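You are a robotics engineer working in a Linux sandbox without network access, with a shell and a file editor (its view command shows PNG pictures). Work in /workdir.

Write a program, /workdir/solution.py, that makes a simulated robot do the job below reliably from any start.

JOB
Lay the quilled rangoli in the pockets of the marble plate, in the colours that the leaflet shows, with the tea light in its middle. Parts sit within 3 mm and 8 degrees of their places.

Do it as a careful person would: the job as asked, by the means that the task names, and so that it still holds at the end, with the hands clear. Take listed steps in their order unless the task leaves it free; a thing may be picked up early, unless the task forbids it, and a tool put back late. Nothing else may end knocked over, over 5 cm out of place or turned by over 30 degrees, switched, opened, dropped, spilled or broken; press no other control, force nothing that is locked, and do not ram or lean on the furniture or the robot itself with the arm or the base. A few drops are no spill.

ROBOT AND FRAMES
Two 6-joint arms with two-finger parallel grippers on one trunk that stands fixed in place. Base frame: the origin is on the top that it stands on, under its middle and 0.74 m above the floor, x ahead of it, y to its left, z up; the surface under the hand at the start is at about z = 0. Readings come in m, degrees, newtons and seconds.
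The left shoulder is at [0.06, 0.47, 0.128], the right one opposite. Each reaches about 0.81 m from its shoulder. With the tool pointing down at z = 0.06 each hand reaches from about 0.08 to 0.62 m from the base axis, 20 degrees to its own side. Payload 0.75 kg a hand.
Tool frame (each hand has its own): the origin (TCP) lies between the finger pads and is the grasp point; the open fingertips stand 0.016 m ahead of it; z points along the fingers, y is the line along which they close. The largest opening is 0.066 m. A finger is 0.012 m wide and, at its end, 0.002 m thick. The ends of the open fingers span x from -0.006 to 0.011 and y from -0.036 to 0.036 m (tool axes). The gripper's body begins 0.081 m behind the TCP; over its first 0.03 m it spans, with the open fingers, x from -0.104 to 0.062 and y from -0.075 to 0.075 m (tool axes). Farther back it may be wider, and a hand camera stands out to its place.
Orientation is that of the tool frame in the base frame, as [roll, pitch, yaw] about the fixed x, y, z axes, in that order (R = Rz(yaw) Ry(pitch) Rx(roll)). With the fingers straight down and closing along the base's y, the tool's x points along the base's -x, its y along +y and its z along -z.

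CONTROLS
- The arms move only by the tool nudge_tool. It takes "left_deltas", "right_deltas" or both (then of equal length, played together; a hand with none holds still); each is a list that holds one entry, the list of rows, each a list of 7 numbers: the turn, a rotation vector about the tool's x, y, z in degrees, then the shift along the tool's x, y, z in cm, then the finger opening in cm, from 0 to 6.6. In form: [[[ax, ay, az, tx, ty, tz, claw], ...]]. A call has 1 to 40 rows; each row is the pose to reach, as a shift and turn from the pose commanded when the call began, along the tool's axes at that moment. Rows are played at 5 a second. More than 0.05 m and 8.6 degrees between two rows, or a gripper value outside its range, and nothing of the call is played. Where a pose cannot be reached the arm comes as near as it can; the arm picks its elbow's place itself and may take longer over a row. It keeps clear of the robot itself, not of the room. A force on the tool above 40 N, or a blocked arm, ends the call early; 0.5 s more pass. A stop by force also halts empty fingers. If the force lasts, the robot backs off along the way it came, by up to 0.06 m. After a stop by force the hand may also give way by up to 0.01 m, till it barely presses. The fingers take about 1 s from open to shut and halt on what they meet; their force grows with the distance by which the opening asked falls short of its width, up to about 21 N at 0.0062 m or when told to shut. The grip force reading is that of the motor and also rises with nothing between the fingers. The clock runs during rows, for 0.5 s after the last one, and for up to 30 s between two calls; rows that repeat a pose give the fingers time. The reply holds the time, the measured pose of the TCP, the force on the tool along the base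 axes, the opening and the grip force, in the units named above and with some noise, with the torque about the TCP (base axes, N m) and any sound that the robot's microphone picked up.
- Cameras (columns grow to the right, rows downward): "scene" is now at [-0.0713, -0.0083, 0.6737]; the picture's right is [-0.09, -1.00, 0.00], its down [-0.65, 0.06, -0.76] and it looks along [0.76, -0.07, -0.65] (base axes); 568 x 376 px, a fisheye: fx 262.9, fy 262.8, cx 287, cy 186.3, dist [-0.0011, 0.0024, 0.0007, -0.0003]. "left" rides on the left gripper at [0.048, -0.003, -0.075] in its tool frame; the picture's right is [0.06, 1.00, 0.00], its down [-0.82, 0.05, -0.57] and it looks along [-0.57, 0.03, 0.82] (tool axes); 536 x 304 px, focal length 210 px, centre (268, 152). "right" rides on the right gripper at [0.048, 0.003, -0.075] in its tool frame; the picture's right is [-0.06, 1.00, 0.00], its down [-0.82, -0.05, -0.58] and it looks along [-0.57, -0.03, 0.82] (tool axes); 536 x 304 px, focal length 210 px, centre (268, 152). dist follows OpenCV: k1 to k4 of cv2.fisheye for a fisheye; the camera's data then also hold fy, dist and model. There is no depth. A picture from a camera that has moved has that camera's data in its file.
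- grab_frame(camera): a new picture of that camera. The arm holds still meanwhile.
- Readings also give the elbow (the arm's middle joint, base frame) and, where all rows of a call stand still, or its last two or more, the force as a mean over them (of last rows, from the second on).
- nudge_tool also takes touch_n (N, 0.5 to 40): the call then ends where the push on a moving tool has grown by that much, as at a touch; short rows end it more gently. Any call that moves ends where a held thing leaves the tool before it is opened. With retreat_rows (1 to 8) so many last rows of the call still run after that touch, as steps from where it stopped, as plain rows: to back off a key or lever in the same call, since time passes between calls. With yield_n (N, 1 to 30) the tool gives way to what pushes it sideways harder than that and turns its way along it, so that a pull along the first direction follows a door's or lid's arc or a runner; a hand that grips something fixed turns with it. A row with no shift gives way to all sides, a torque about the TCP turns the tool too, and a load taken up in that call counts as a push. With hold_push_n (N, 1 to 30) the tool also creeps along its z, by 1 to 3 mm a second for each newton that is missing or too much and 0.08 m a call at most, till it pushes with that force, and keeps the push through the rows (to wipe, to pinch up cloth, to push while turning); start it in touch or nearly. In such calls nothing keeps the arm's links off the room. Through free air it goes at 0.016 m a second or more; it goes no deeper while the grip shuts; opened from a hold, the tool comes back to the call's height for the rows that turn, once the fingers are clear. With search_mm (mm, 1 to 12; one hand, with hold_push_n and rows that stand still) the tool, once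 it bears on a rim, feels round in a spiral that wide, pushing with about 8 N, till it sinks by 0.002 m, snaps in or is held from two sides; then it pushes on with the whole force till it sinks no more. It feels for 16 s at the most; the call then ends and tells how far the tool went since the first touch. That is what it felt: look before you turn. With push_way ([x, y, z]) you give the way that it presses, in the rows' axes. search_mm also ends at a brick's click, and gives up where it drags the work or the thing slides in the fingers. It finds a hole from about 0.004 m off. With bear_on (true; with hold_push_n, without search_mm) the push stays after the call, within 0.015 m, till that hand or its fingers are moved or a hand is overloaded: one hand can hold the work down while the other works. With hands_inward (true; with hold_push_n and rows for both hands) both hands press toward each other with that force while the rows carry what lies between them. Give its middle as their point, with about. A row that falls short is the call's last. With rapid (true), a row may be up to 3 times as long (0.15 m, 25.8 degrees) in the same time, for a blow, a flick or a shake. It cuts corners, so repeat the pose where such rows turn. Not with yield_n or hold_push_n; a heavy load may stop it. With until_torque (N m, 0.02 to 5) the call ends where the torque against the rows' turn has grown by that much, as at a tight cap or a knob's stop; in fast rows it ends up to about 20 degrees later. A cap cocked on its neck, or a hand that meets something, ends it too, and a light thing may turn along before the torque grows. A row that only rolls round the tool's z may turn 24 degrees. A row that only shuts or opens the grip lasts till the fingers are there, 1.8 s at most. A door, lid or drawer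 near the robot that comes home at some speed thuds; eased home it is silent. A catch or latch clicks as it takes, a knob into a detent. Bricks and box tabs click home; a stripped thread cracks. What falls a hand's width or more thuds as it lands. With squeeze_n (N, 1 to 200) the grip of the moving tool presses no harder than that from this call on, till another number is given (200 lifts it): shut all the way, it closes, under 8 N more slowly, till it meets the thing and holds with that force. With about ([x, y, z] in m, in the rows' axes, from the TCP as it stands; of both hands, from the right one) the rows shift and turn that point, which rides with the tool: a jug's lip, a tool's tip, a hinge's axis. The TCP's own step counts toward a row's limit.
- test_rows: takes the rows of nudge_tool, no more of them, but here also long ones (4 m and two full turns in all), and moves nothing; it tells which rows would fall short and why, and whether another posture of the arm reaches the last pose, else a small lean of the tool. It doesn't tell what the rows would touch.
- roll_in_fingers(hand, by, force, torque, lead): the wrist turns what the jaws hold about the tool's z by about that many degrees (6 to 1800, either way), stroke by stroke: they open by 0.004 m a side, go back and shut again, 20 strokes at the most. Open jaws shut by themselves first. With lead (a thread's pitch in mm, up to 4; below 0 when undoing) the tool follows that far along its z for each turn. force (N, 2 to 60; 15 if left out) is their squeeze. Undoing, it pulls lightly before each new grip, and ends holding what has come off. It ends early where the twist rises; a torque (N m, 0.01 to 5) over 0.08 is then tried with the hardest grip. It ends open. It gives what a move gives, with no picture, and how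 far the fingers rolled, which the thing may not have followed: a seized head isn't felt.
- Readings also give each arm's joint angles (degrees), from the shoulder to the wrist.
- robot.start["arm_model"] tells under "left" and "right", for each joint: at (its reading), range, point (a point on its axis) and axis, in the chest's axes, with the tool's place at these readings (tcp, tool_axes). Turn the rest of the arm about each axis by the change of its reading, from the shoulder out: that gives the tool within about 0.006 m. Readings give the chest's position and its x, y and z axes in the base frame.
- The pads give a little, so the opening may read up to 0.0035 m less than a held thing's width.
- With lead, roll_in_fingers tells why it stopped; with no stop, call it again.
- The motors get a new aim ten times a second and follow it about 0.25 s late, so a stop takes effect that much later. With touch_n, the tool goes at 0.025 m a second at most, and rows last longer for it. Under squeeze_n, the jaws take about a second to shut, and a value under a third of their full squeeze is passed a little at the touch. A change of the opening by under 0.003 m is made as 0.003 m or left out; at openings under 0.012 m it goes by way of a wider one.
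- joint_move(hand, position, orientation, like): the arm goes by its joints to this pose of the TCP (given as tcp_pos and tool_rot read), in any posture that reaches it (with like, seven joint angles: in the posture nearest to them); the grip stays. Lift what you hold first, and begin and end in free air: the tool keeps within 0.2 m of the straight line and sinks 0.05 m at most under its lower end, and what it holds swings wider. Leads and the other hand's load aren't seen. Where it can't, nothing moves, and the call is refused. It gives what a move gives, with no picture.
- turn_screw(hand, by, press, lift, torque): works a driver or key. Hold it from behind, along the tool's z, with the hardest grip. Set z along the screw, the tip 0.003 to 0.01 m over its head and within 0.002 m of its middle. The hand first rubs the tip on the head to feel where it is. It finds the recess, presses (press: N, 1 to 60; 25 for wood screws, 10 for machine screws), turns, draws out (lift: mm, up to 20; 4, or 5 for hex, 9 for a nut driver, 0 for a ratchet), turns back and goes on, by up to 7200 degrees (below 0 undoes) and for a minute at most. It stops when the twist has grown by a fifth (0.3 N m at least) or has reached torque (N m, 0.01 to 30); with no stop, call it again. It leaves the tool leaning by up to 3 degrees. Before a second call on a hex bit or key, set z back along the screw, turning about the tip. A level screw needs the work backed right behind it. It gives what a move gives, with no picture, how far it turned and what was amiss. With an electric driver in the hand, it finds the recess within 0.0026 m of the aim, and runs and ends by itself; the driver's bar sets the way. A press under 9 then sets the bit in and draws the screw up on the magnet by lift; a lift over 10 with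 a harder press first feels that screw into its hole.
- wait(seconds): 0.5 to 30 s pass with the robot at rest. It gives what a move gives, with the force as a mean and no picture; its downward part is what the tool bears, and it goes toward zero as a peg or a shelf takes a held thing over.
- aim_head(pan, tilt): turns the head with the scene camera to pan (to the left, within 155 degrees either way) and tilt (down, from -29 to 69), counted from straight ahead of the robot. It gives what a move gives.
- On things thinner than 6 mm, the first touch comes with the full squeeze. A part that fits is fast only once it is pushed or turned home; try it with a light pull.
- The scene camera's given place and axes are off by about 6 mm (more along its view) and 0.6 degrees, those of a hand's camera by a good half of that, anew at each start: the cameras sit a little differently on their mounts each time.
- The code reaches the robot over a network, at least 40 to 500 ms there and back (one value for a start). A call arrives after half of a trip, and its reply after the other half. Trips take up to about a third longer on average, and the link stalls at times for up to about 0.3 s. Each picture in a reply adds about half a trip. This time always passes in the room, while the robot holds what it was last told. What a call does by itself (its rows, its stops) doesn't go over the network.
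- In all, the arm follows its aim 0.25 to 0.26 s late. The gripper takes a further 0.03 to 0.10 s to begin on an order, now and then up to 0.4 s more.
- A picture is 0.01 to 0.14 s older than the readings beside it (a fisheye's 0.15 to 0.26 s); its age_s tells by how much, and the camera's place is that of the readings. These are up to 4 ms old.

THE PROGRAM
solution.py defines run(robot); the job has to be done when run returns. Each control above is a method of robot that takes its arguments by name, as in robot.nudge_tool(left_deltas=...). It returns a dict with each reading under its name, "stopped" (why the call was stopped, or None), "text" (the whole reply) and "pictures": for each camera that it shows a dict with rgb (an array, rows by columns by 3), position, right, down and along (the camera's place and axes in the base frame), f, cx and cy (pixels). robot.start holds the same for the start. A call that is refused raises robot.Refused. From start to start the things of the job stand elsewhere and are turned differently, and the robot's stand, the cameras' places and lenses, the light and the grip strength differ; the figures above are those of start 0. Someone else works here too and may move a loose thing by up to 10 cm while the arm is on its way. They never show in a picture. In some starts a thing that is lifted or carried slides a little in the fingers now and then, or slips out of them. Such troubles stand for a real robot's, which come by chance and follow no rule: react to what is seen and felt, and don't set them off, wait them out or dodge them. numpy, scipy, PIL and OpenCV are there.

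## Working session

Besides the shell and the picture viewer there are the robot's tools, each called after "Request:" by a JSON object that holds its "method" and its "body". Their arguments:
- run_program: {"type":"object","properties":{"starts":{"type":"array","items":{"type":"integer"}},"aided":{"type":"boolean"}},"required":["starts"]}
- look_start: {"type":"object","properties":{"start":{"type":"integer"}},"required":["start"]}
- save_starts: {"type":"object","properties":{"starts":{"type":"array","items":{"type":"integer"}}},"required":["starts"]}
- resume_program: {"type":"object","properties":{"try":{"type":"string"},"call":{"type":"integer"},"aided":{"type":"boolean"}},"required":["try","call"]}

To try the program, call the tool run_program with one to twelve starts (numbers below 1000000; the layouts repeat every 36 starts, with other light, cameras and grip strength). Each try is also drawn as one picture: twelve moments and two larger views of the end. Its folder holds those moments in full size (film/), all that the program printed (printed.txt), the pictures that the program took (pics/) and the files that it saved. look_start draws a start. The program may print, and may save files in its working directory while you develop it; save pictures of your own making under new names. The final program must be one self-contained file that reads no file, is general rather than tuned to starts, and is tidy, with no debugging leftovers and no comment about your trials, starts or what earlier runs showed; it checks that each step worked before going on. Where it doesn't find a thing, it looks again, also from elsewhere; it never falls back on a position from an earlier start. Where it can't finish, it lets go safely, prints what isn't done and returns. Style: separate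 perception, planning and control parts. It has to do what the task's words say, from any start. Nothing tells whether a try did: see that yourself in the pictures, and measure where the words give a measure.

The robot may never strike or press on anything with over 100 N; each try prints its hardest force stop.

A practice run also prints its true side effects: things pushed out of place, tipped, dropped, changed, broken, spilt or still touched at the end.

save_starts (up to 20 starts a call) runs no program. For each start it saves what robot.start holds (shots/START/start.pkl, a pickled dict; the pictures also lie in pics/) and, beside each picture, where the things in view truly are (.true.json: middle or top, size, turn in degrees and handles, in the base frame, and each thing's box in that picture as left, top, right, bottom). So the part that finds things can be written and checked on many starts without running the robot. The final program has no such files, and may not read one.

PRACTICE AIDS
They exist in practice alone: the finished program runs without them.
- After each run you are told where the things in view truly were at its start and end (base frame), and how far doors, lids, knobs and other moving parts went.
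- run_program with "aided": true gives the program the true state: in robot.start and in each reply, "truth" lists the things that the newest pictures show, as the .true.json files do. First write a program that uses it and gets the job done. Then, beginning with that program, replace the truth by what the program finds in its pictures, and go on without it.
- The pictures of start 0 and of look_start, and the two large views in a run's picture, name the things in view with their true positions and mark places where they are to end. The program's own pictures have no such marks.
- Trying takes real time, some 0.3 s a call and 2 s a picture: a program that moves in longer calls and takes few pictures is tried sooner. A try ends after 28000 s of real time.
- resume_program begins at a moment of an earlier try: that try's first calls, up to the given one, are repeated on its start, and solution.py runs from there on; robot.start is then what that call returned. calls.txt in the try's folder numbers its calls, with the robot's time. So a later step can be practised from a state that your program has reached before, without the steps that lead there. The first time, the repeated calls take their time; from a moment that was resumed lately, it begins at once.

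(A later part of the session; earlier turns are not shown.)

```bash
cd /workdir && sed -n 138,215p src/2_perception.py; cat src/3_arm.py src/4_planning.py
```

```text
    for reach in reaches:
        points, normals = edges(pose)
        pixels = view.project(apply(pose, points))
        along = view.project(apply(pose, points + 1e-4 * np.cross([0, 0, 1], normals))) - pixels
        across = np.c_[along[:, 1], -along[:, 0]] / np.maximum(norm(along, axis=1), 1e-9)[:, None]
        outward = view.project(apply(pose, points + 1e-4 * normals)) - pixels
        across *= np.sign((outward * across).sum(1))[:, None]
        pixels += swell * across
        seen = view.visible(pixels + 2 * across)[0] & view.visible(pixels - 2 * across)[0]
        if seen.sum() < 10:
            return Fit(start, np.zeros((6, 6)), 0, 0.0, 0.0)
        points, pixels, across = points[seen], pixels[seen], across[seen]
        offsets, strength = find_edges(view, image, pixels, across, reach)
        targets = pixels + offsets[:, None] * across
        strong = strength > max(0.15 * np.percentile(strength, 70), 1e-3)
        for _ in range(3):
            local = apply(inv(view.pose) @ pose, points)
            misses = ((targets - view.project(apply(pose, points))) * across).sum(1) - swell
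            gradient = np.c_[across, -(across * local[:, :2]).sum(1) / local[:, 2]]
            gradient = gradient * view.focal[0] / local[:, 2:] @ (inv(view.pose) @ pose)[:3, :3]
            rows = np.c_[gradient, np.cross(points, gradient), np.ones(len(points))]
            weights = strong / (1 + (4 * misses / reach) ** 2) / EDGE_NOISE ** 2
            normal = rows.T @ (rows * weights[:, None]) + prior
            pull = rows.T @ (weights * misses) - prior @ np.r_[twist(inv(start) @ pose), swell]
            step = np.linalg.solve(normal, pull)
            pose, swell = pose @ frame(step[:3], step[3:6]), swell + step[6]
    good = strong & (abs(misses) < 0.9)
    view.dbg = getattr(view, 'dbg', []) + [(view.project(apply(pose, points)), targets, good)]  #D
    information = (normal - prior)[:6, :6] - np.outer(normal[6, :6], normal[6, :6]) / normal[6, 6]
    return Fit(pose, information, int(good.sum()), good.mean(), swell)


def match_plate(view, near, span):
    """Rough pose of the plate within `span` of a point, up to sixths of a turn, and its score."""
    half = PLATE_RADIUS + 12 * MM
    chart = Chart(view, near, PLATE_TOP, span + half, 3 * MM)
    grey = cv2.GaussianBlur(view.raw.min(2), (0, 0), 0.7)
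    drawn = chart.draw(grey)
    marble = np.maximum(cv2.dilate(drawn, np.ones((15, 15))), 0.75 * np.percentile(grey, 98))

    def template(yaw):
        holes = [(apply(level(yaw=yaw) @ pocket.mouth, pocket.edge.points), -1.5)
                 for pocket in POCKETS if pocket.edge]
        discs = [(PLATE_RIM.points * 1.08, -1), (PLATE_RIM.points, 0.6)]
        return cv2.GaussianBlur(chart.stencil(half, discs + holes), (0, 0), 1)

    field = np.clip((drawn / marble - 0.76) / 0.08, -1, 1)
    return chart.match(field, template, np.arange(-14, 46, 2) * DEG)


def fit_plate(view, start, covariance, filled, reaches):
    """Exact pose of the plate from its rim and its empty pockets."""
    empty = [pocket for pocket in POCKETS if pocket.edge and pocket not in filled]
    points = np.vstack([PLATE_RIM.points] + [apply(p.mouth, p.edge.points) for p in empty])
    normals = np.vstack([-PLATE_RIM.normals] + [p.edge.normals @ p.mouth[:3, :3].T for p in empty])
    return fit_edges(view, view.linear.min(2), lambda pose: (points, normals),
                     start, covariance, reaches, 0.2)


def marble_colour(view, plate):
    """The colour in which a camera shows the plate's white, scaled to a green of 1."""
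    chart = Chart(view, plate[:2, 3], PLATE_TOP, 0.085, 4 * MM)
    colours = chart.draw(view.raw)[chart.seen]
    white = np.median(colours[colours.min(1) >= np.median(colours.min(1))], axis=0)
    return white / white[1]


def match_part(view, kind, mask, near, span):
    """The best match of a part's silhouette with a colour mask, within `span` of a point."""
    shape = KINDS[kind].shape
    eye = view.pose[:3, 3] - near
    half = norm(shape.outline.points, axis=1).max() + shape.height * norm(eye[:2]) / eye[2] + 0.01
    chart = Chart(view, near, near[2], span + half, 1.25 * MM)

    def shadow(points):
        return eye + (points - eye) * eye[2] / (eye[2] - points[:, 2:])

    def template(yaw):


# ----------------------------------------------------------------------- the arm's model

JOINTS = [0, 1, 3, 4, 5, 6]        # the third of the seven readings has no joint behind it
WRIST_BEND = 4                     # with this joint straight, the wrist is singular


def read_pose(reply, hand):
    roll, pitch, yaw = np.array(reply[hand + "_tool_rot"]) * DEG
    return (frame(reply[hand + "_tcp_pos"], (0, 0, yaw))
            @ frame(turn=(0, pitch, 0)) @ frame(turn=(roll, 0, 0)))


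def screws(axes, points, pose):
    """How a pose moves, along its own axes, per turn about each of the given lines."""
    shifts = np.cross(axes, pose[:3, 3] - points)
    return np.hstack([shifts @ pose[:3, :3], axes @ pose[:3, :3]]).T


class Chain:
    """Kinematics of one arm, with the errors of its joint readings and its camera's mount."""

    def __init__(self, start, hand):
        model, chest = start["arm_model"][hand], np.array(start["chest position"])
        self.home = np.array(model["at"])[JOINTS] * DEG
        self.limits = np.array(model["range"])[JOINTS] * DEG
        self.points = np.array(model["point"])[JOINTS] + chest
        self.axes = np.array(model["axis"])[JOINTS]
        self.axes /= norm(self.axes, axis=1, keepdims=True)
        self.tool = frame(model["tcp"] + chest)
        u, _, v = np.linalg.svd(np.array(model["tool_axes"]).T)
        self.tool[:3, :3] = u @ v
        self.shoulder = self.points[1]
        self.wrist = apply(inv(self.tool), self.points[4])
        self.mount = inv(read_pose(start, hand)) @ camera_pose(start["pictures"][hand])
        self.errors = np.zeros(12)

    def lines(self, joints):
        """The tool's pose, and the axis and a point of each joint."""
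        turn, shift, axes, points = np.eye(3), np.zeros(3), [], []
        for axis, point, angle in zip(self.axes, self.points, joints - self.home):
            axes.append(turn @ axis)
            points.append(turn @ point + shift)
            turn = turn @ cv2.Rodrigues(axis * angle)[0]
            shift = points[-1] - turn @ point
        moved = np.eye(4)
        moved[:3, :3], moved[:3, 3] = turn, shift
        return moved @ self.tool, np.array(axes), np.array(points)

    def pose(self, joints):
        return self.lines(joints)[0]

    def stretch(self, pose):
        """Distance from the shoulder to the wrist."""
        return norm(apply(pose, self.wrist) - self.shoulder)

    def solve(self, pose, near=None):
        """Joint angles for a pose, next to the given ones or else with the least wrist roll."""
        if near is None:
            joints = self.home.copy()
            wanted, now = (apply(p, self.wrist) - self.shoulder for p in (pose, self.tool))
            joints[0] += self.axes[0, 2] * wrap(np.arctan2(*wanted[1::-1]) - np.arctan2(*now[1::-1]))
            joints[5] += np.sign(self.axes[5, 2]) * (yaw_of(pose) - yaw_of(self.pose(joints)))
        else:
            joints = near.copy()
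        for _ in range(25):
            reached, axes, points = self.lines(joints)
            step = np.linalg.solve(screws(axes, points, reached), twist(inv(reached) @ pose))
            joints += step / max(1, abs(step).max() / 0.4)
            if abs(step).max() < 1e-3:
                break
        return wrap(joints) if near is None else joints

    def true_joints(self, readings):
        return readings + self.errors[:6]

    def camera(self, readings):
        mount = self.mount @ frame(self.errors[6:9], self.errors[9:])
        return self.pose(self.true_joints(readings)) @ mount

    def sensitivity(self, readings, thing):
        """How a thing seems to move, along its own axes, per unit of each of the errors."""
        _, axes, points = self.lines(self.true_joints(readings))
        camera = self.camera(readings)
        turns = screws(camera[:3, :3].T, camera[:3, 3], thing)
        return -np.hstack([screws(axes, points, thing), np.vstack([turns[3:], 0 * turns[3:]]), turns])


# One view of the plate: the arm, its joint readings, the plate's pose in the camera's frame.
Sighting = namedtuple("Sighting", "chain readings plate information")
ERROR_SPREAD = np.r_[[2.5 * DEG] * 6, 3 * MM, 3 * MM, 7 * MM, [0.4 * DEG] * 3]
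MODEL_NOISE = spread(0.25 * MM, 0.3 * MM, 0.08 * DEG, 0.08 * DEG)


def calibrate(chains, sightings, first_guess):
    """Fit the errors of both arms to their sightings; gives the plate's pose and the worst miss."""
    prior = np.r_[ERROR_SPREAD, ERROR_SPREAD, 12 * MM, 12 * MM, 2 * DEG] ** -2.0
    state = np.r_[chains[0].errors, chains[1].errors, 0, 0, 0]
    for robust in [0] * 4 + [1] * 4:
        plate = first_guess @ level(state[24], state[25], 0, state[26])
        normal, pull, worst = np.diag(prior), -prior * state, 0.0
        for sighting in sightings:
            first = 12 * chains.index(sighting.chain)
            rows = np.zeros((6, 27))
            rows[:, first:first + 12] = sighting.chain.sensitivity(sighting.readings, plate)
            rows[[0, 1, 5], [24, 25, 26]] = 1
            miss = twist(inv(plate) @ sighting.chain.camera(sighting.readings) @ sighting.plate)
            weight = inv(inv(sighting.information) + MODEL_NOISE)
            weight /= 1 + robust * miss @ weight @ miss / 50
            normal += rows.T @ weight @ rows
            pull += rows.T @ weight @ miss
            worst = max(worst, norm(miss[:2]))
        state += np.linalg.solve(normal, pull)
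        chains[0].errors, chains[1].errors = state[:12].copy(), state[12:24].copy()
    return plate, worst


# ------------------------------------------------------------------------------ planning

DOWN = np.diag([-1.0, 1.0, -1.0, 1.0])      # fingers down, the camera on the robot's side
PADS = np.array([3, 0, 12]) * MM            # the point of the tool that grips
TIPS = np.array([3, 0, 16]) * MM
MAX_STRETCH = 0.592
CLEARANCE = 12 * MM
CARRY = 60 * MM                             # height of a carried part's underside
LEANS = np.array([0, 8, -8, 15, -15, 21, -21, 27, -27]) * DEG
# Turns of the hand on a long part that will do for moving it aside, and their costs.
SKEWS = [(0, 0), (25 * DEG, 1.5), (-25 * DEG, 1.5), (90 * DEG, 2.5), (45 * DEG, 3), (-45 * DEG, 3)]
TIPPING = 47 * DEG                          # slant at which a part falls from its side onto its face
OPEN = 66 * MM
FINGER_WIDTH = 18 * MM
FINGER_ROOM = 8.5 * MM                      # what a finger needs beside a part
WALL_BEHIND, WALL_BESIDE = 0.22, 0.81       # room for the hands, from the leaflet's foot


def box_points(*boxes):
    """Points of the tool on boxes, each given in mm as its ends in x, half width and ends in z."""
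    return np.array([(x, y, z) for xs, half, zs in boxes for x in np.linspace(*xs, 3)
                     for y in np.linspace(-half, half, 5) for z in set(zs)]) * MM


# The hand's fingers, their carriers, rail, camera, bracket and wrist.
HAND = box_points(((-6, 11), 36, (16, 16)), ((-6, 24), 48, (-20, -20)), ((-10, 38), 62, (-52, -52)),
                  ((-35, 35), 75, (-70, -112)), ((40, 66), 28, (-62, -115)),
                  ((-104, -40), 28, (-81, -81)), ((-130, -40), 28, (-120, -165)),
                  ((-45, 45), 45, (-160, -240)))
# The points that the robot itself keeps out of a ball around each arm's foot.
GUARDED = box_points(((-2, 7), 40, (14, 14)), ((-23, 25), 61, (-53, -53)), ((-104, -40), 28, (-81, -81)))


def tool_at(point, yaw, lean, tool_point=PADS):
    """The tool pose that puts a point of the tool at a place; it leans about its closing line."""
    return level(*point, yaw) @ DOWN @ frame(turn=(0, lean, 0)) @ frame(-np.asarray(tool_point))


def span(shape, turn):
    """The middle and the width of a shape between fingers that are turned so on it."""
    along, across, _ = apply(level(yaw=-turn), shape.outline.points).T
    across = across[abs(along) < FINGER_WIDTH / 2]
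    return level(yaw=turn)[:3, 1] * (across.max() + across.min()) / 2, np.ptp(across)


def grip_on(pose, shape, turn, lean):
    """The tool pose that grips a part; at a turn of 0 the fingers close across its width."""
    point = span(shape, turn)[0] + [0, 0, shape.grip + 5 * MM * abs(np.sin(lean))]
    return tool_at(apply(pose, point), yaw_of(pose) + turn, lean)


def raised(pose, height):
    return level(z=height) @ pose


def turns_for(shape, pocket=None):
    """The ways round in which the hand can hold a part, loose or in its pocket."""
    if shape.period:
        return np.array([0, np.pi])
    if pocket is not None and shape is COIL:
        return np.array([0, 25, -25, 180, 155, -155]) * DEG
    return np.arange(0, 360, 30) * DEG


def room_beside(part, turn):
    """The free width beside a loose part, where the fingers go down at this turn."""
    if part.crowd is None:
        return np.inf
    shape = KINDS[part.kind].shape
    along, across, _ = (apply(inv(grip_on(part.pose, shape, turn, 0)), part.crowd) - PADS).T
    return abs(across[abs(along) < FINGER_WIDTH / 2]).min(initial=np.inf) - span(shape, turn)[1] / 2


def slant(part, turn):
    """The sine of the angle between a tilted part's sides and the pads that close at this turn."""
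    return abs(level(yaw=yaw_of(part.pose) + turn)[:3, 1] @ part.pose[:3, 2])


def finger_cost(part, turn):
    cramped = np.interp(room_beside(part, turn) - FINGER_ROOM, (0, MM, 6 * MM), (8, 2, 0))
    return cramped + (slant(part, turn) / 0.25) ** 2


def way_out(part):
    """The short shift that takes a part farthest from what crowds it."""
    points = apply(part.pose, KINDS[part.kind].shape.outline.points[::4])[:, None, :2]

    def gap(shift):
        return sum(norm(points + share * shift - part.crowd[::3, :2], axis=2).min() for share in (0.5, 1))

    angles = np.arange(0, 360, 20) * DEG
    return level(*max(16 * MM * np.c_[np.cos(angles), np.sin(angles)], key=gap))


# How a part gets from one pose to another: the hand's turn on it at either end and its lean.
Move = namedtuple("Move", "cost hand pick_turn place_turn lean")


class Planner:
    """Knows what the arms can reach and what they have to keep clear of."""

    def __init__(self, chains):
        self.chains = chains
        self.leaflet = level(1.0), 0.0          # out of reach, until it has been seen
        self.ball = 0.114                       # radius of the ball around an arm's foot
        self.known = {}

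    def set_leaflet(self, leaflet):
        self.leaflet, self.known = leaflet, {}

    def widen_ball(self):
        self.ball, self.known = self.ball + 4 * MM, {}

    def clearance(self, tool):
        points = apply(tool, HAND)
        foot, half_width = self.leaflet
        x, y, z = apply(inv(foot), points).T
        front = z * np.sin(LEAFLET_LEAN) - x * np.cos(LEAFLET_LEAN)
        leaflet = np.max([front, abs(y) - half_width, z - LEAFLET_HEIGHT], axis=0)
        neck = norm(points[:, :2], axis=1) - 0.05
        table = points[HAND[:, 2] < -0.05, 2] - 0.03
        walls = np.minimum(WALL_BEHIND - x, WALL_BESIDE - abs(points[:, 1] - foot[1, 3]))
        return np.concatenate([leaflet, neck, table, walls]).min()

    def foot_gap(self, chain, joints):
        """How far the hand is from the ball around the arm's foot, as the robot reckons it."""
        points = apply(chain.pose(joints - chain.errors[:6]), GUARDED) - [*chain.shoulder[:2], 0.05]
        return norm(points * [1, 1, 1.23], axis=1).min() - self.ball

    def in_work_area(self, point):
        """Whether a part may lie at this point: on the table, and not behind the leaflet."""
        foot, half_width = self.leaflet
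        x, y, _ = apply(inv(foot), point)
        return point[0] > 0.03 and abs(y) < 0.74 and x < (0.14 if abs(y) > half_width else 0)

    def pose_cost(self, hand, tool):
        """How awkward a pose is; infinite if it is out of reach or too near to something."""
        chain = self.chains[hand]
        stretch = chain.stretch(tool)
        gap = self.clearance(tool) if stretch < MAX_STRETCH else 0
        if gap < CLEARANCE:
            return np.inf
        joints = chain.solve(tool)
        margin = min(*(joints - chain.limits[:, 0]), *(chain.limits[:, 1] - joints), joints[WRIST_BEND])
        gap = min(gap, self.foot_gap(chain, joints))
        if margin < 12 * DEG or gap < CLEARANCE:
            return np.inf
        return (max(0, (stretch - 0.55) / 0.025) ** 2 + max(0, (0.035 - gap) / 0.012) ** 2
                + max(0, (35 * DEG - margin) / (15 * DEG)) ** 2 + 0.5 * joints[3] ** 2 + 0.15 * joints[5] ** 2)

    def grip_cost(self, hand, pose, shape, turn, lean):
        key = (hand, id(shape), *np.round([*pose[:3, 3], yaw_of(pose), turn, lean], 4))
            tool = grip_on(pose, shape, turn, lean)
            reachable = self.chains[hand].stretch(raised(tool, 25 * MM)) < MAX_STRETCH
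            self.known[key] = self.pose_cost(hand, tool) if reachable else np.inf

    def move(self, part, goal, pocket=None, skew=0.0):
        """The easiest way for one hand to take a part to the goal; its cost may be infinite."""
        shape, best = KINDS[part.kind].shape, Move(np.inf, None, 0, 0, 0)
        picks = [(turn, finger_cost(part, turn)) for turn in turns_for(shape) + skew]
        for hand in self.chains:
            for lean in LEANS:
                lean_cost = (lean / (11 * DEG)) ** 2
                if lean_cost >= best.cost:
                    break
                places = [(self.grip_cost(hand, goal, shape, turn, lean), turn)
                          for turn in turns_for(shape, pocket) + skew]
                if min(places)[0] == np.inf:
                    continue
                for turn, awkward in picks:
                    pick_cost = self.grip_cost(hand, part.pose, shape, turn, lean) + awkward
                    for place_cost, place_turn in places:
                        cost = lean_cost + pick_cost + place_cost
                        if cost < best.cost and (shape is not PETAL or turn == place_turn):
                            best = Move(cost, hand, turn, place_turn, lean)
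        return best

    def assign(self, parts, pockets, plate):
        """The part, pocket and move to begin with, out of the best pairing of them all."""
        moves = [[self.move(part, plate @ pocket.seat, pocket) for pocket in pockets]
                 for part in parts]
        count = min(len(parts), len(pockets))
        pairings = ([*zip(range(count), order)] for order in permutations(range(len(pockets)), count))
        pairs = min(pairings, key=lambda pairs: sum(min(moves[i][j].cost, 25) for i, j in pairs))
        i, j = min(pairs, key=lambda pair: (moves[pair[0]][pair[1]].hand or "~",
                                            moves[pair[0]][pair[1]].cost))
        return parts[i], pockets[j], moves[i][j]

    def relay(self, part, pocket, plate, spots):
        """A free spot and the move to it, from which a hand can take the part to its pocket."""
        period, best, goal = KINDS[part.kind].shape.period, Move(np.inf, None, 0, 0, 0), None
        stopovers = [Part(part.kind, level(*spot, 0, yaw), part.score)
                     for spot, yaw in product(spots, np.arange(0, period or 1, 60 * DEG))]
        for (skew, penalty), between in product(SKEWS if period else SKEWS[:1], stopovers):
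            if penalty < best.cost:
                first = self.move(part, between.pose, skew=skew)
                if first.cost + penalty < best.cost:
                    cost = first.cost + penalty + self.move(between, plate @ pocket.seat, pocket).cost
                    if cost < best.cost:
                        best, goal = first._replace(cost=cost), between.pose
        return goal, best

    def easiest(self, hand, tools, height=0.0):
        """The least awkward of some tool poses, judged that much higher; None if none will do."""
        costs = [self.pose_cost(hand, raised(tool, height)) for tool in tools]
        return tools[np.argmin(costs)] if min(costs, default=np.inf) < np.inf else None

    def tipping(self, hand, part, plate, spots):
        """Tool poses that pinch a part on its side by its faces, and hold it aslant on a spot."""
        shape = KINDS[part.kind].shape
        edge = np.r_[apply(part.pose, [0, 0, shape.height / 2])[:2],
                     apply(part.pose, corners(shape))[:, 2].max() - 4.5 * MM]
        facing = np.arctan2(part.pose[1, 2], part.pose[0, 2])
        pinch = self.easiest(hand, [tool_at(edge, facing + turn, 0, TIPS) for turn in (-np.pi / 2, np.pi / 2)])
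        if pinch is None:
            return None, None
        side = np.sign(pinch[:3, 1] @ part.pose[:3, 2])
        roll = frame(TIPS, (-side * TIPPING, 0, 0)) @ frame(-TIPS)
        slanted = [tool_at((*spot, 16 * MM), yaw, 0, TIPS) @ roll
                   for spot, yaw in product(spots, np.arange(0, 360, 30) * DEG)]
        slanted = [tool for tool in slanted
                   if norm(apply(tool, HAND)[:, :2] - plate[:2, 3], axis=1).min() > PLATE_RADIUS]
        return pinch, self.easiest(hand, slanted, 28 * MM)

    def parking(self, hand):
        return tool_at((0.27, self.chains[hand].shoulder[1] * 0.95, 0.22), 0, 0)

    def within_reach(self, hand, tool, margin=CLEARANCE):
        """The pose, drawn toward the parking place and turned as far as need be."""
        way = self.parking(hand)[:2, 3] - tool[:2, 3]
        for shift in np.arange(0, norm(way), 8 * MM):
            for turn in np.array([0, 15, -15]) * DEG:
                pose = level(*(way / norm(way) * shift)) @ tool
                pose[:3, :3] = level(yaw=turn)[:3, :3] @ pose[:3, :3]
                if self.pose_cost(hand, pose) < np.inf and self.clearance(pose) > margin:
                    return pose
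        return self.parking(hand)

    def viewpoint(self, hand, target, distance, yaw, lean, margin=30 * MM):
        """A pose from which the hand's camera sees the target just over the fingertips."""
        ahead = np.array([0.048, 0, -0.075]) + distance * np.array([-0.276, 0, 0.961])
        return self.within_reach(hand, tool_at(target, yaw, lean, ahead), margin)

    def route(self, hand, joints, goal):
        """Joint angles that lead to the goal without coming near to anything."""
        chain = self.chains[hand]
        start, end = chain.pose(joints), chain.solve(goal)
        floor = min(start[2, 3], goal[2, 3]) - 8 * MM

        def gap(angles):
            return min(self.clearance(chain.pose(angles)), self.foot_gap(chain, angles))

        needed = min(25 * MM, gap(joints), gap(end)) - 3 * MM

        def margin(path):
            return min(min(gap(angles) - needed, chain.pose(angles)[2, 3] - floor)
                       for a, b in zip([joints] + path, path)
                       for angles in np.linspace(a, b, int(abs(b - a).max() / (8 * DEG)) + 6))

        def detours():
            yield [end]
            hub = np.array([0.27, 0.5 * chain.shoulder[1], max(start[2, 3], goal[2, 3]) + 0.02])
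            for share in (0.15, 0.3, 0.6, 1):
                first, second = (frame(share * (hub - pose[:3, 3])) @ pose for pose in (start, goal))
                yield [chain.solve(first, joints), chain.solve(second, end), end]

        tried = []
        for path in detours():
            tried.append((margin(path), path))
            if tried[-1][0] >= 0:
                break
        return max(tried, key=lambda entry: entry[0])[1]
```

```bash
cd /workdir && cat src/5_control.py; sed -n 1,330p src/6_job.py
```

```text
# ------------------------------------------------------------------------------- control

ROW_SHIFT, ROW_TURN, MAX_ROWS = 28 * MM, 8 * DEG, 36
STILL = 3                  # rows after which the hand has come to rest
MAX_SAG = 4 * DEG
SQUEEZE = 17.0             # newtons


class Interrupted(Exception):
    """A move ended early: the hand met something or lost what it held."""


class FellShort(Interrupted):
    """The robot kept the hand from a pose that is too near to its own body."""


class Arm:
    """Moves one arm to true poses in spite of its joints' offsets and friction."""

    def __init__(self, robot, hand, chain):
        self.robot, self.hand, self.chain = robot, hand, chain
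        self.white = np.ones(3)
        self.claw = OPEN
        self.take_readings(robot.start)
        self.aim = chain.solve(frame(robot.start[hand + "_tcp_pos"]) @ DOWN, self.readings)
        self.sag = self.readings - self.aim

    def take_readings(self, reply):
        near = np.array(reply[self.hand + "_joint angles"])[JOINTS] * DEG
        self.readings = self.chain.solve(read_pose(reply, self.hand), near)
        self.opening = reply[self.hand + "_grip_width"]

    @property
    def joints(self):
        return self.chain.true_joints(self.readings)

    @property
    def pose(self):
        return self.chain.pose(self.joints)

    def load(self, joints):
        """How far beyond a middling reach the hand is; the shoulder sags and sticks with it."""
        return norm(self.chain.pose(joints)[:2, 3] - self.chain.shoulder[:2]) - 0.33

    def slack(self, joints):
        """Somewhat less than how far each joint trails its aim."""
        return np.array([0.06, 0.48 + 1.4 * max(self.load(joints), -0.1), 0.2, 0.06, 0.08, 0.08]) * DEG

    def follow(self, path, rest=0, touching=False):
        """Pass through these true joint angles, leading each joint by its slack.

        In free air, what the joints then trail by tells how far they sag.
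        """
        before, joints = self.readings, self.joints
        way = np.clip((self.aim - self.readings + self.sag) / self.slack(joints), -1, 1)
        load, aims = self.load(joints), [self.aim]
        for goal in path:
            way = np.where(abs(goal - joints) > 0.03 * DEG, np.sign(goal - joints), way)
            sag = self.sag + [0, 4 * DEG * (self.load(goal) - load), 0, 0, 0, 0]
            lead = way * self.slack(goal) - sag
            aims += self.rows_between(aims[-1], goal - self.chain.errors[:6] + lead)
            joints = goal
        self.play(aims[1:] + [aims[-1]] * rest)
        if not touching:
            lag, slack = self.readings - self.aim, self.slack(self.joints)
            sag = np.where(way * (self.readings - before) > 0.5 * DEG, lag + way * slack,
                           np.clip(sag, lag - slack, lag + slack))
            self.sag = np.clip(sag, -MAX_SAG, MAX_SAG)

    def rows_between(self, start, end):
        """Aims from start to end in steps that a row allows, slowing toward the end."""
        count = 1
        while True:
            shares = np.linspace(0, 1, count + 1)
            aims = start + (shares + 0.5 * shares ** 2 * (1 - shares))[:, None] * (end - start)
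            poses = [self.chain.pose(aim) for aim in aims]
            steps = np.array([twist(inv(a) @ b) for a, b in zip(poses, poses[1:])])
            excess = max(norm(steps[:, :3], axis=1).max() / ROW_SHIFT,
                         norm(steps[:, 3:], axis=1).max() / ROW_TURN)
            if excess <= 1:
                return list(aims[1:])
            count = int(count * excess) + 1

    def play(self, aims, **options):
        while aims:
            origin, rows = inv(self.chain.pose(self.aim)), []
            for aim in aims[:MAX_ROWS]:
                step = twist(origin @ self.chain.pose(aim))
                if norm(step[3:]) > 160 * DEG:
                    break
                rows.append([*(step[3:] / DEG).tolist(), *(step[:3] * 100).tolist(), round(self.claw * 100, 3)])
            reply = self.robot.nudge_tool(**{self.hand + "_deltas": [rows]}, **options)
            self.take_readings(reply)
            self.aim, aims = aims[len(rows) - 1], aims[len(rows):]
            if reply["stopped"]:
                self.aim = self.readings
                raise Interrupted(reply["stopped"])
            if "out of reach" in reply["text"]:
                self.aim = self.readings - self.sag
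                raise FellShort("the hand fell short of its aim")

    def trace(self, poses, rest=0, touching=False):
        """Pass through poses that lie close together."""
        path = [self.joints]
        for pose in poses:
            path.append(self.chain.solve(pose, path[-1]))
        self.follow(path[1:], rest, touching)

    def line(self, goal, rest=0, touching=False):
        """Go straight to a pose."""
        step = twist(inv(self.pose) @ goal)
        count = int(max(norm(step[:3]) / 0.014, norm(step[3:]) / (6 * DEG))) + 1
        shares = np.arange(1, count + 1) / count
        self.trace([self.pose @ frame(s * step[:3], s * step[3:]) for s in shares], rest, touching)

    def settle(self, goal, across, up, tries=4):
        """Go to a pose and correct until the hand is near enough; False if it is held up."""
        for attempt in range(tries):
            self.line(goal, STILL)
            miss = self.pose[:3, 3] - goal[:3, 3]
            log('    settle', miss * 1000)  #D
            if miss[2] > up + (1.5 if attempt else 3.5) * MM:
                return False
            if norm(miss[:2]) < across and abs(miss[2]) < up:
                break
        return True

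    def set_claw(self, opening):
        self.claw = min(opening, OPEN)
        self.play([self.aim], squeeze_n=SQUEEZE)

    @property
    def holding(self):
        """Whether the fingers are shut on something."""
        return self.claw == 0 and self.opening > 8 * MM

    def anchor(self):
        """In free air, command an absolute pose, so that the aim is known exactly again."""
        pose = self.chain.pose(self.aim)
        turn = pose[:3, :3]
        angles = np.array([np.arctan2(turn[2, 1], turn[2, 2]), -np.arcsin(turn[2, 0]), yaw_of(pose)])
        try:
            self.take_readings(self.robot.joint_move(
                hand=self.hand, position=pose[:3, 3].tolist(), orientation=(angles / DEG).tolist(),
                like=np.insert(self.aim / DEG, 2, 0).tolist()))
        except self.robot.Refused:
            return
        self.sag = self.readings - self.aim

    def look(self):
        """A view from the hand's camera; the hand has to be at rest."""
        picture = self.robot.grab_frame(camera=self.hand)["pictures"][self.hand]
        view = View(picture, self.chain.camera(self.readings), self.white)
        view.hide_fingers(self.pose, self.opening)
        VIEWS.append(view)  #D
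        return view


# ------------------------------------------------------------------------------- the job

class Failure(Exception):
    """The job cannot go on."""


ROUGH = spread(8 * MM, 10 * MM, 3 * DEG, 3 * DEG)
WIDE_SEARCH = (10, 7, 5, 3, 2, 1.5, 1.5)
# Views of the plate for calibrating: distance, turn from the arm's direction, lean.
CALIBRATION_VIEWS = [(0.27, 0, 0), (0.24, 85, 15), (0.17, 40, -15), (0.17, -40, 20), (0.22, -90, -10)]
# Spots of the table's left half to look at for parts; those of the right half mirror them.
NEAR_SPOTS = [(0.26, 0.54), (0.44, 0.44), (0.34, 0.36), (0.22, 0.3), (0.16, 0.14)]
FAR_SPOTS = [(0.13, 0.04), (0.28, 0.04), (0.42, 0.15), (0.5, 0.36), (0.38, 0.64), (0.16, 0.64)]
RELAY_SPOTS = [(x, y) for y in (0, 0.06, -0.06, 0.12, -0.12, 0.18, -0.18) for x in (0.17, 0.125, 0.38)]


class Bench:
    """Both arms and what their cameras and the head's have found out about the table."""

    def __init__(self, robot):
        self.robot = robot
        self.chains = {hand: Chain(robot.start, hand) for hand in ("left", "right")}
        self.arms = {hand: Arm(robot, hand, chain) for hand, chain in self.chains.items()}
        self.planner = Planner(self.chains)
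        self.busy = None           # the arm that is not parked
        self.plate = None
        self.filled = []           # pockets that hold their part
        self.loose = []            # parts seen lying about
        self.mistaken = []         # sightings that were no part on a closer look
        self.snags = np.zeros((0, 3))          # where fingers went down in vain

    def travel(self, arm, goal, rest=0):
        """Move through the air, after the other arm has made way."""
        if self.busy not in (None, arm):
            self.park()
        self.busy = arm
        arm.follow(self.planner.route(arm.hand, arm.joints, goal), rest)

    def rise(self, arm, height=CARRY):
        """Take the hand straight up until its fingertips are that high."""
        way = height + 6 * MM - apply(arm.pose, TIPS)[2]
        if way > 3 * MM:
            arm.line(self.planner.within_reach(arm.hand, raised(arm.pose, way)))

    def park(self):
        if self.busy:
            self.travel(self.busy, self.planner.parking(self.busy.hand))
        self.busy = None

    def arm_for(self, spot):
        """The arm on the spot's side; near the middle, the one that is out already."""
        if self.busy and abs(spot[1]) < 0.08:
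            return self.busy
        return self.arms["left" if spot[1] > 0 else "right"]

    def missing(self):
        return [pocket.kind for pocket in POCKETS if pocket not in self.filled]

    def hide_filled(self, view, kind=None):
        """Hide the parts that are laid, or only those that could be taken for the given kind."""
        for pocket in self.filled:
            if kind in (None, pocket.kind, "tea light"):
                view.hide_part(pocket.kind, self.plate @ pocket.seat)

    def overview(self, with_leaflet=False):
        """The head camera's view, with the arms out of the way, and the plate in it."""
        self.park()
        for pan, tilt in ((0, 55), (0, 45), (20, 60), (-20, 60)):
            self.robot.aim_head(pan=pan, tilt=tilt)
            self.robot.wait(seconds=0.5)
            picture = self.robot.grab_frame(camera="scene")["pictures"]["scene"]
            view = View(picture, camera_pose(picture))
            VIEWS.append(view)  #D
            score, plate = match_plate(view, (0.3, 0), 0.24)
            log('overview', score, twist(plate) * U)  #D
            if score > 0.45:
                view.balance(marble_colour(view, plate))
                if not with_leaflet or find_leaflet(view, plate):
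                    return view, plate
        raise Failure("the plate or the leaflet is not to be seen")

    def sight_plate(self, arm, near):
        """Look, and find the plate without trusting the arm's readings much."""
        view = arm.look()
        _, rough = match_plate(view, near[:2, 3], 0.07)
        rough = level(*rough[:3, 3], yaw_of(near) + wrap(yaw_of(rough) - yaw_of(near), 60 * DEG))
        for pocket in self.filled:
            view.hide_part(pocket.kind, rough @ pocket.seat)
        fit = fit_plate(view, rough, ROUGH, self.filled, WIDE_SEARCH)
        log('sight', arm.hand, fit.count, fit.share, fit.swell, twist(inv(near) @ fit.pose) * U)  #D
        if fit.count < 60 or fit.share < 0.6:
            return None
        if not self.filled:
            arm.white = marble_colour(view, fit.pose)
        return Sighting(arm.chain, arm.readings, inv(view.pose) @ fit.pose, fit.information)

    def view_of(self, arm, thing, distance, turn, lean):
        way = thing[:3, 3] - arm.chain.shoulder
        return self.planner.viewpoint(arm.hand, thing[:3, 3], distance,
                                      np.arctan2(way[1], way[0]) + turn * DEG, lean * DEG, 45 * MM)

    def calibrate(self, guess):
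        """Learn both arms' errors from views of the plate; tells whether these agreed."""
        chains, sightings, plate = list(self.chains.values()), [], guess
        for arm in self.arms.values():
            way = guess[:3, 3] - arm.chain.shoulder
            heading = np.arctan2(way[1], way[0])
            aside = guess[:3, 3] - way * [1, 1, 0] * (1 - 0.3 / norm(way[:2]))
            views = [self.view_of(arm, guess, *view) for view in CALIBRATION_VIEWS]
            views += [tool_at(aside + [0, 0, 0.2], heading - 60 * DEG, 0),
                      tool_at(aside + [0, 0, 0.1], heading, 0)]
            for pose in views:
                self.travel(arm, self.planner.within_reach(arm.hand, pose, 30 * MM), STILL + 1)
                sighting = self.sight_plate(arm, plate)
                if sighting:
                    sightings.append(sighting)
                    plate, worst = calibrate(chains, sightings, guess)
                    if worst > 3 * MM:
                        return False
            if sum(s.chain is arm.chain for s in sightings) < 4:
                return False
        log('calib', worst * 1000, twist(plate) * U, *[c.errors / ERROR_SPREAD for c in self.chains.values()])  #D
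        self.plate = plate
        return True

    def prepare(self):
        """Park the arms, find plate and leaflet, and calibrate while the plate lies still."""
        for arm in self.arms.values():
            self.busy = arm
            arm.line(self.planner.parking(arm.hand))
            arm.anchor()
        self.busy = None
        view, seen = self.overview(with_leaflet=True)
        for _ in range(5):
            self.planner.set_leaflet(find_leaflet(view, seen))
            agreed, before = self.calibrate(seen), seen
            if not agreed:
                for chain in self.chains.values():
                    chain.errors = np.zeros(12)
            view, seen = self.overview(with_leaflet=True)
            if agreed and apart(seen, before) < 7 * MM:
                view.pose = level(*(self.plate - seen)[:2, 3]) @ view.pose
                self.planner.set_leaflet(find_leaflet(view, self.plate) or self.planner.leaflet)
                return
        raise Failure("the arms cannot be calibrated on the plate")

    def see_plate(self, view):
        """The plate's pose as this close view shows it; None if it is not where it was."""
        self.hide_filled(view)
        fit = fit_plate(view, self.plate, 16 * MODEL_NOISE, self.filled, (8, 5, 3, 2, 1.5, 1.5))
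        log('plate', fit.count, fit.share, fit.swell, twist(inv(self.plate) @ fit.pose) * U)  #D
        if fit.count < 15 or fit.share < 0.75:
            return None
        self.plate = level(*fit.pose[:2, 3], PLATE_TOP, yaw_of(fit.pose))
        return fit.pose

    def find_plate_again(self):
        """Find the plate after it was moved; the colours laid so far tell its turn."""
        view, seen = self.overview()
        turn = wrap(yaw_of(self.plate) - yaw_of(seen), 60 * DEG)
        nearest = level(*seen[:3, 3], yaw_of(self.plate) - turn)
        plate = max((nearest, nearest @ level(yaw=np.copysign(60 * DEG, turn))), key=lambda pose: round(
            np.nansum([colour_share(view, p.kind, pose @ p.seat) for p in self.filled[1:]])))
        arm = self.arm_for(plate[:2, 3])
        for view in CALIBRATION_VIEWS:
            self.travel(arm, self.view_of(arm, plate, *view), STILL)
            sighting = self.sight_plate(arm, plate)
            if sighting:
                plate = arm.chain.camera(sighting.readings) @ sighting.plate
                break
        self.plate = level(*plate[:2, 3], PLATE_TOP, yaw_of(plate))

    def review(self):
        """Look at the whole plate from two sides; a part that shows in neither is not laid."""
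        arm, shares = self.arm_for(self.plate[:2, 3]), []
        arm.claw = OPEN
        for turn in (0, 60 * np.sign(arm.chain.shoulder[1])):
            for _ in range(2):
                self.travel(arm, self.view_of(arm, self.plate, 0.27, turn, 12), STILL)
                view = arm.look()
                _, seen = match_plate(view, self.plate[:2, 3], 0.03)
                if apart(seen, self.plate) < 6 * MM:
                    break
                self.find_plate_again()
            shares.append([colour_share(view, p.kind, self.plate @ p.seat) for p in self.filled])
        log('REVIEW', np.array(shares).round(1).tolist())  #D
        for pocket, share in zip(list(self.filled), np.fmax(*shares)):
            if share < 0.4:
                self.filled.remove(pocket)

    def note(self, part):
        """Keep a part in mind, in place of earlier sightings of it."""
        self.forget(part)
        self.loose.append(part)

    def forget(self, part):
        self.loose = [old for old in self.loose if not same_part(old, part)]

    def dismiss(self, part, score=1.0):
        """Pass over a sighting from now on, unless it comes again with more than this score."""
        self.forget(part)
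        self.mistaken.append(Part(part.kind, part.pose, score))

    def look_for_parts(self, arm, spot, turn=0.0, wanted=None):
        """Look down on a spot of the table; notes and gives the loose parts that are new."""
        arm.claw = OPEN
        self.travel(arm, self.planner.viewpoint(arm.hand, (*spot, 0), 0.3, turn, 16 * DEG), STILL)
        view, new = arm.look(), []
        view.hide(leaflet_corners(*self.planner.leaflet), 2)
        for kind in sorted(set(self.missing()), key=lambda kind: (kind != wanted, kind)):
            self.hide_filled(view, kind if kind == wanted else None)
            for part in find_parts(view, kind):
                twins = [old for old in self.loose + self.mistaken if same_part(old, part)]
                if self.planner.in_work_area(part.pose[:3, 3]) and all(t.score < part.score for t in twins):
                    self.note(part._replace(astray=any(twin.astray for twin in twins)))
                    new += [] if twins else [part]
        log('looked', spot, *[f'{p.kind} {p.score:.2f}@{p.pose[0,3]:.3f},{p.pose[1,3]:.3f}' for p in new])  #D
        return [part for part in new if part.kind == wanted]

    def survey(self, spots, turn=0.0, wanted=None):
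        """Look at spots on both sides, or only until a new part of the wanted kind shows."""
        for arm in sorted(self.arms.values(), key=lambda arm: arm is not self.busy):
            side = np.sign(arm.chain.shoulder[1])
            for x, y in spots:
                new = self.look_for_parts(arm, (x, y * side), turn * side, wanted)
                if any(part.score > LIKELY for part in new):
                    return

    def search_near(self, kind, pose):
        """Look for a part that was moved or fell, around the place where it last was."""
        arm = self.busy or self.arm_for(pose[:2, 3])
        for ahead in (0.04, 0.14, -0.06):
            new = self.look_for_parts(arm, (max(pose[0, 3] + ahead, 0.13), pose[1, 3]), wanted=kind)
            for part in new:
                self.note(part._replace(astray=kind != "tea light"))
            if any(part.score > LIKELY for part in new):
                return

    def candidates(self, kind, count):
        """The loose parts of a kind to use next; one that has gone astray comes first."""
        def known(least):
            parts = [part for part in self.loose if part.kind == kind and part.score > least]
            return sorted(parts, key=lambda part: -part.score)

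        for turn in (0, -70 * DEG):
            if not known(0):
                self.mistaken = [part for part in self.mistaken if part.kind != kind or not turn]
                self.survey(NEAR_SPOTS + FAR_SPOTS, turn, kind)
        strays = [part._replace(astray=True) for part in known(0)
                  if part.astray or on_plate(part.pose, self.plate)]
        return strays[:1] or known(LIKELY)[:count] or known(0)[:1]

    def neighbours(self, pose):
        """Points on the upper edges of the other parts around a pose."""
        others = [(self.plate @ pocket.seat, KINDS[pocket.kind].shape) for pocket in self.filled]
        others += [(old.pose, KINDS[old.kind].shape) for old in self.loose if old.score > LIKELY]
        edges = [apply(other, shape.outline.points + [0, 0, shape.height])
                 for other, shape in others if 18 * MM < apart(other, pose) < 0.09]
        return np.vstack([self.snags, *edges])

    def study(self, part):
        """Look at a part from three sides to find how it lies; None if that does not show."""
        arm, views = self.arm_for(part.pose[:2, 3]), []
        arm.claw = OPEN
        self.forget(part)
        if part.kind == "tea light":            # it has no colour to go by
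            return part if part.score == 1 else None
        for turn in (0, 60, -60):
            self.travel(arm, self.view_of(arm, part.pose, 0.19, turn, -10), STILL)
            views.append(arm.look())
            self.hide_filled(views[-1], part.kind)
        ground = PLATE_TOP if apart(part.pose, self.plate) < PLATE_RADIUS - 20 * MM else 0
        pose, misfit = fit_body(views, part.kind, np.r_[part.pose[:2, 3], ground + 10 * MM], ground)
        log('STUDY', part.kind, misfit, *([] if pose is None else [pose[:3, 3] * 1000, tilt_of(pose) / DEG, yaw_of(pose) / DEG]))  #D
        if misfit > 1.2:
            return None
        crowd = np.vstack([self.neighbours(pose), apply(self.plate, PLATE_RIM.points)])
        tips = apply(grip_on(pose, KINDS[part.kind].shape, 0, 0), TIPS)[2]
        return Part(part.kind, pose, 1.0, crowd[crowd[:, 2] > tips - 2 * MM], astray=True)

    def bare_spots(self):
        view, _ = self.overview()
        return [spot for spot in RELAY_SPOTS if is_bare(view, spot, 36 * MM)][:6]

    def inspect(self, arm, part, covariance=None):
        """Find a loose part in a close view; gives it and its pose's covariance, or None twice."""
        view, shape = arm.look(), KINDS[part.kind].shape
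        self.hide_filled(view)
        rough = match_part(view, part.kind, view.colour(part.kind), part.pose[:3, 3], 20 * MM)
        start = part.pose
        if covariance is None or apart(rough.pose, part.pose) > 4 * MM:
            near = np.r_[rough.pose[:2, 3], ground_under(view, rough)]
            rough = match_part(view, part.kind, view.colour(part.kind), near, 10 * MM)
            start = turned_like(rough.pose, part.pose, shape)
            covariance = spread(4 * MM, 0.4 * MM, 0.2 * DEG, 10 * DEG if shape.period else DEG)
        fit = fit_part(view, part.kind, start, covariance)
        log('inspect', part.kind, rough.score, fit.count, fit.share, fit.swell, twist(fit.pose) * U)  #D
        if rough.score < 0.65 or fit.share < 0.6:
            return None, None
        found = Part(part.kind, fit.pose, rough.score, face=face_of(view, part.kind, fit.pose))
        crowd = np.vstack([crowd_around(view, found), self.neighbours(fit.pose)])
        drift = spread(0.15 * MM, 0.15 * MM, 0, 0.1 * DEG)
        return found._replace(crowd=crowd), inv(inv(covariance) + fit.information) + drift


LIKELY = 0.63              # a sighting with this score is a part almost for sure


def same_part(one, other):
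    return one.kind == other.kind and apart(one.pose, other.pose) < 22 * MM


# A part in the hand: as it lay before, its pose in the tool's frame, and the move under way.
Load = namedtuple("Load", "part held move")


class Job:
    """Takes the parts to their pockets one by one, and mends what goes wrong on the way."""

    def __init__(self, robot):
        self.bench = Bench(robot)
        self.planner = self.bench.planner
        self.load = None
        self.aims = dict.fromkeys(POCKETS, level())        # corrections, learnt from misses

    def close_in(self, arm, part, move):
        """Lower the open hand over a part in two looks; gives the part if the move still suits."""
        bench, shape, planned, covariance = self.bench, KINDS[part.kind].shape, part, None
```

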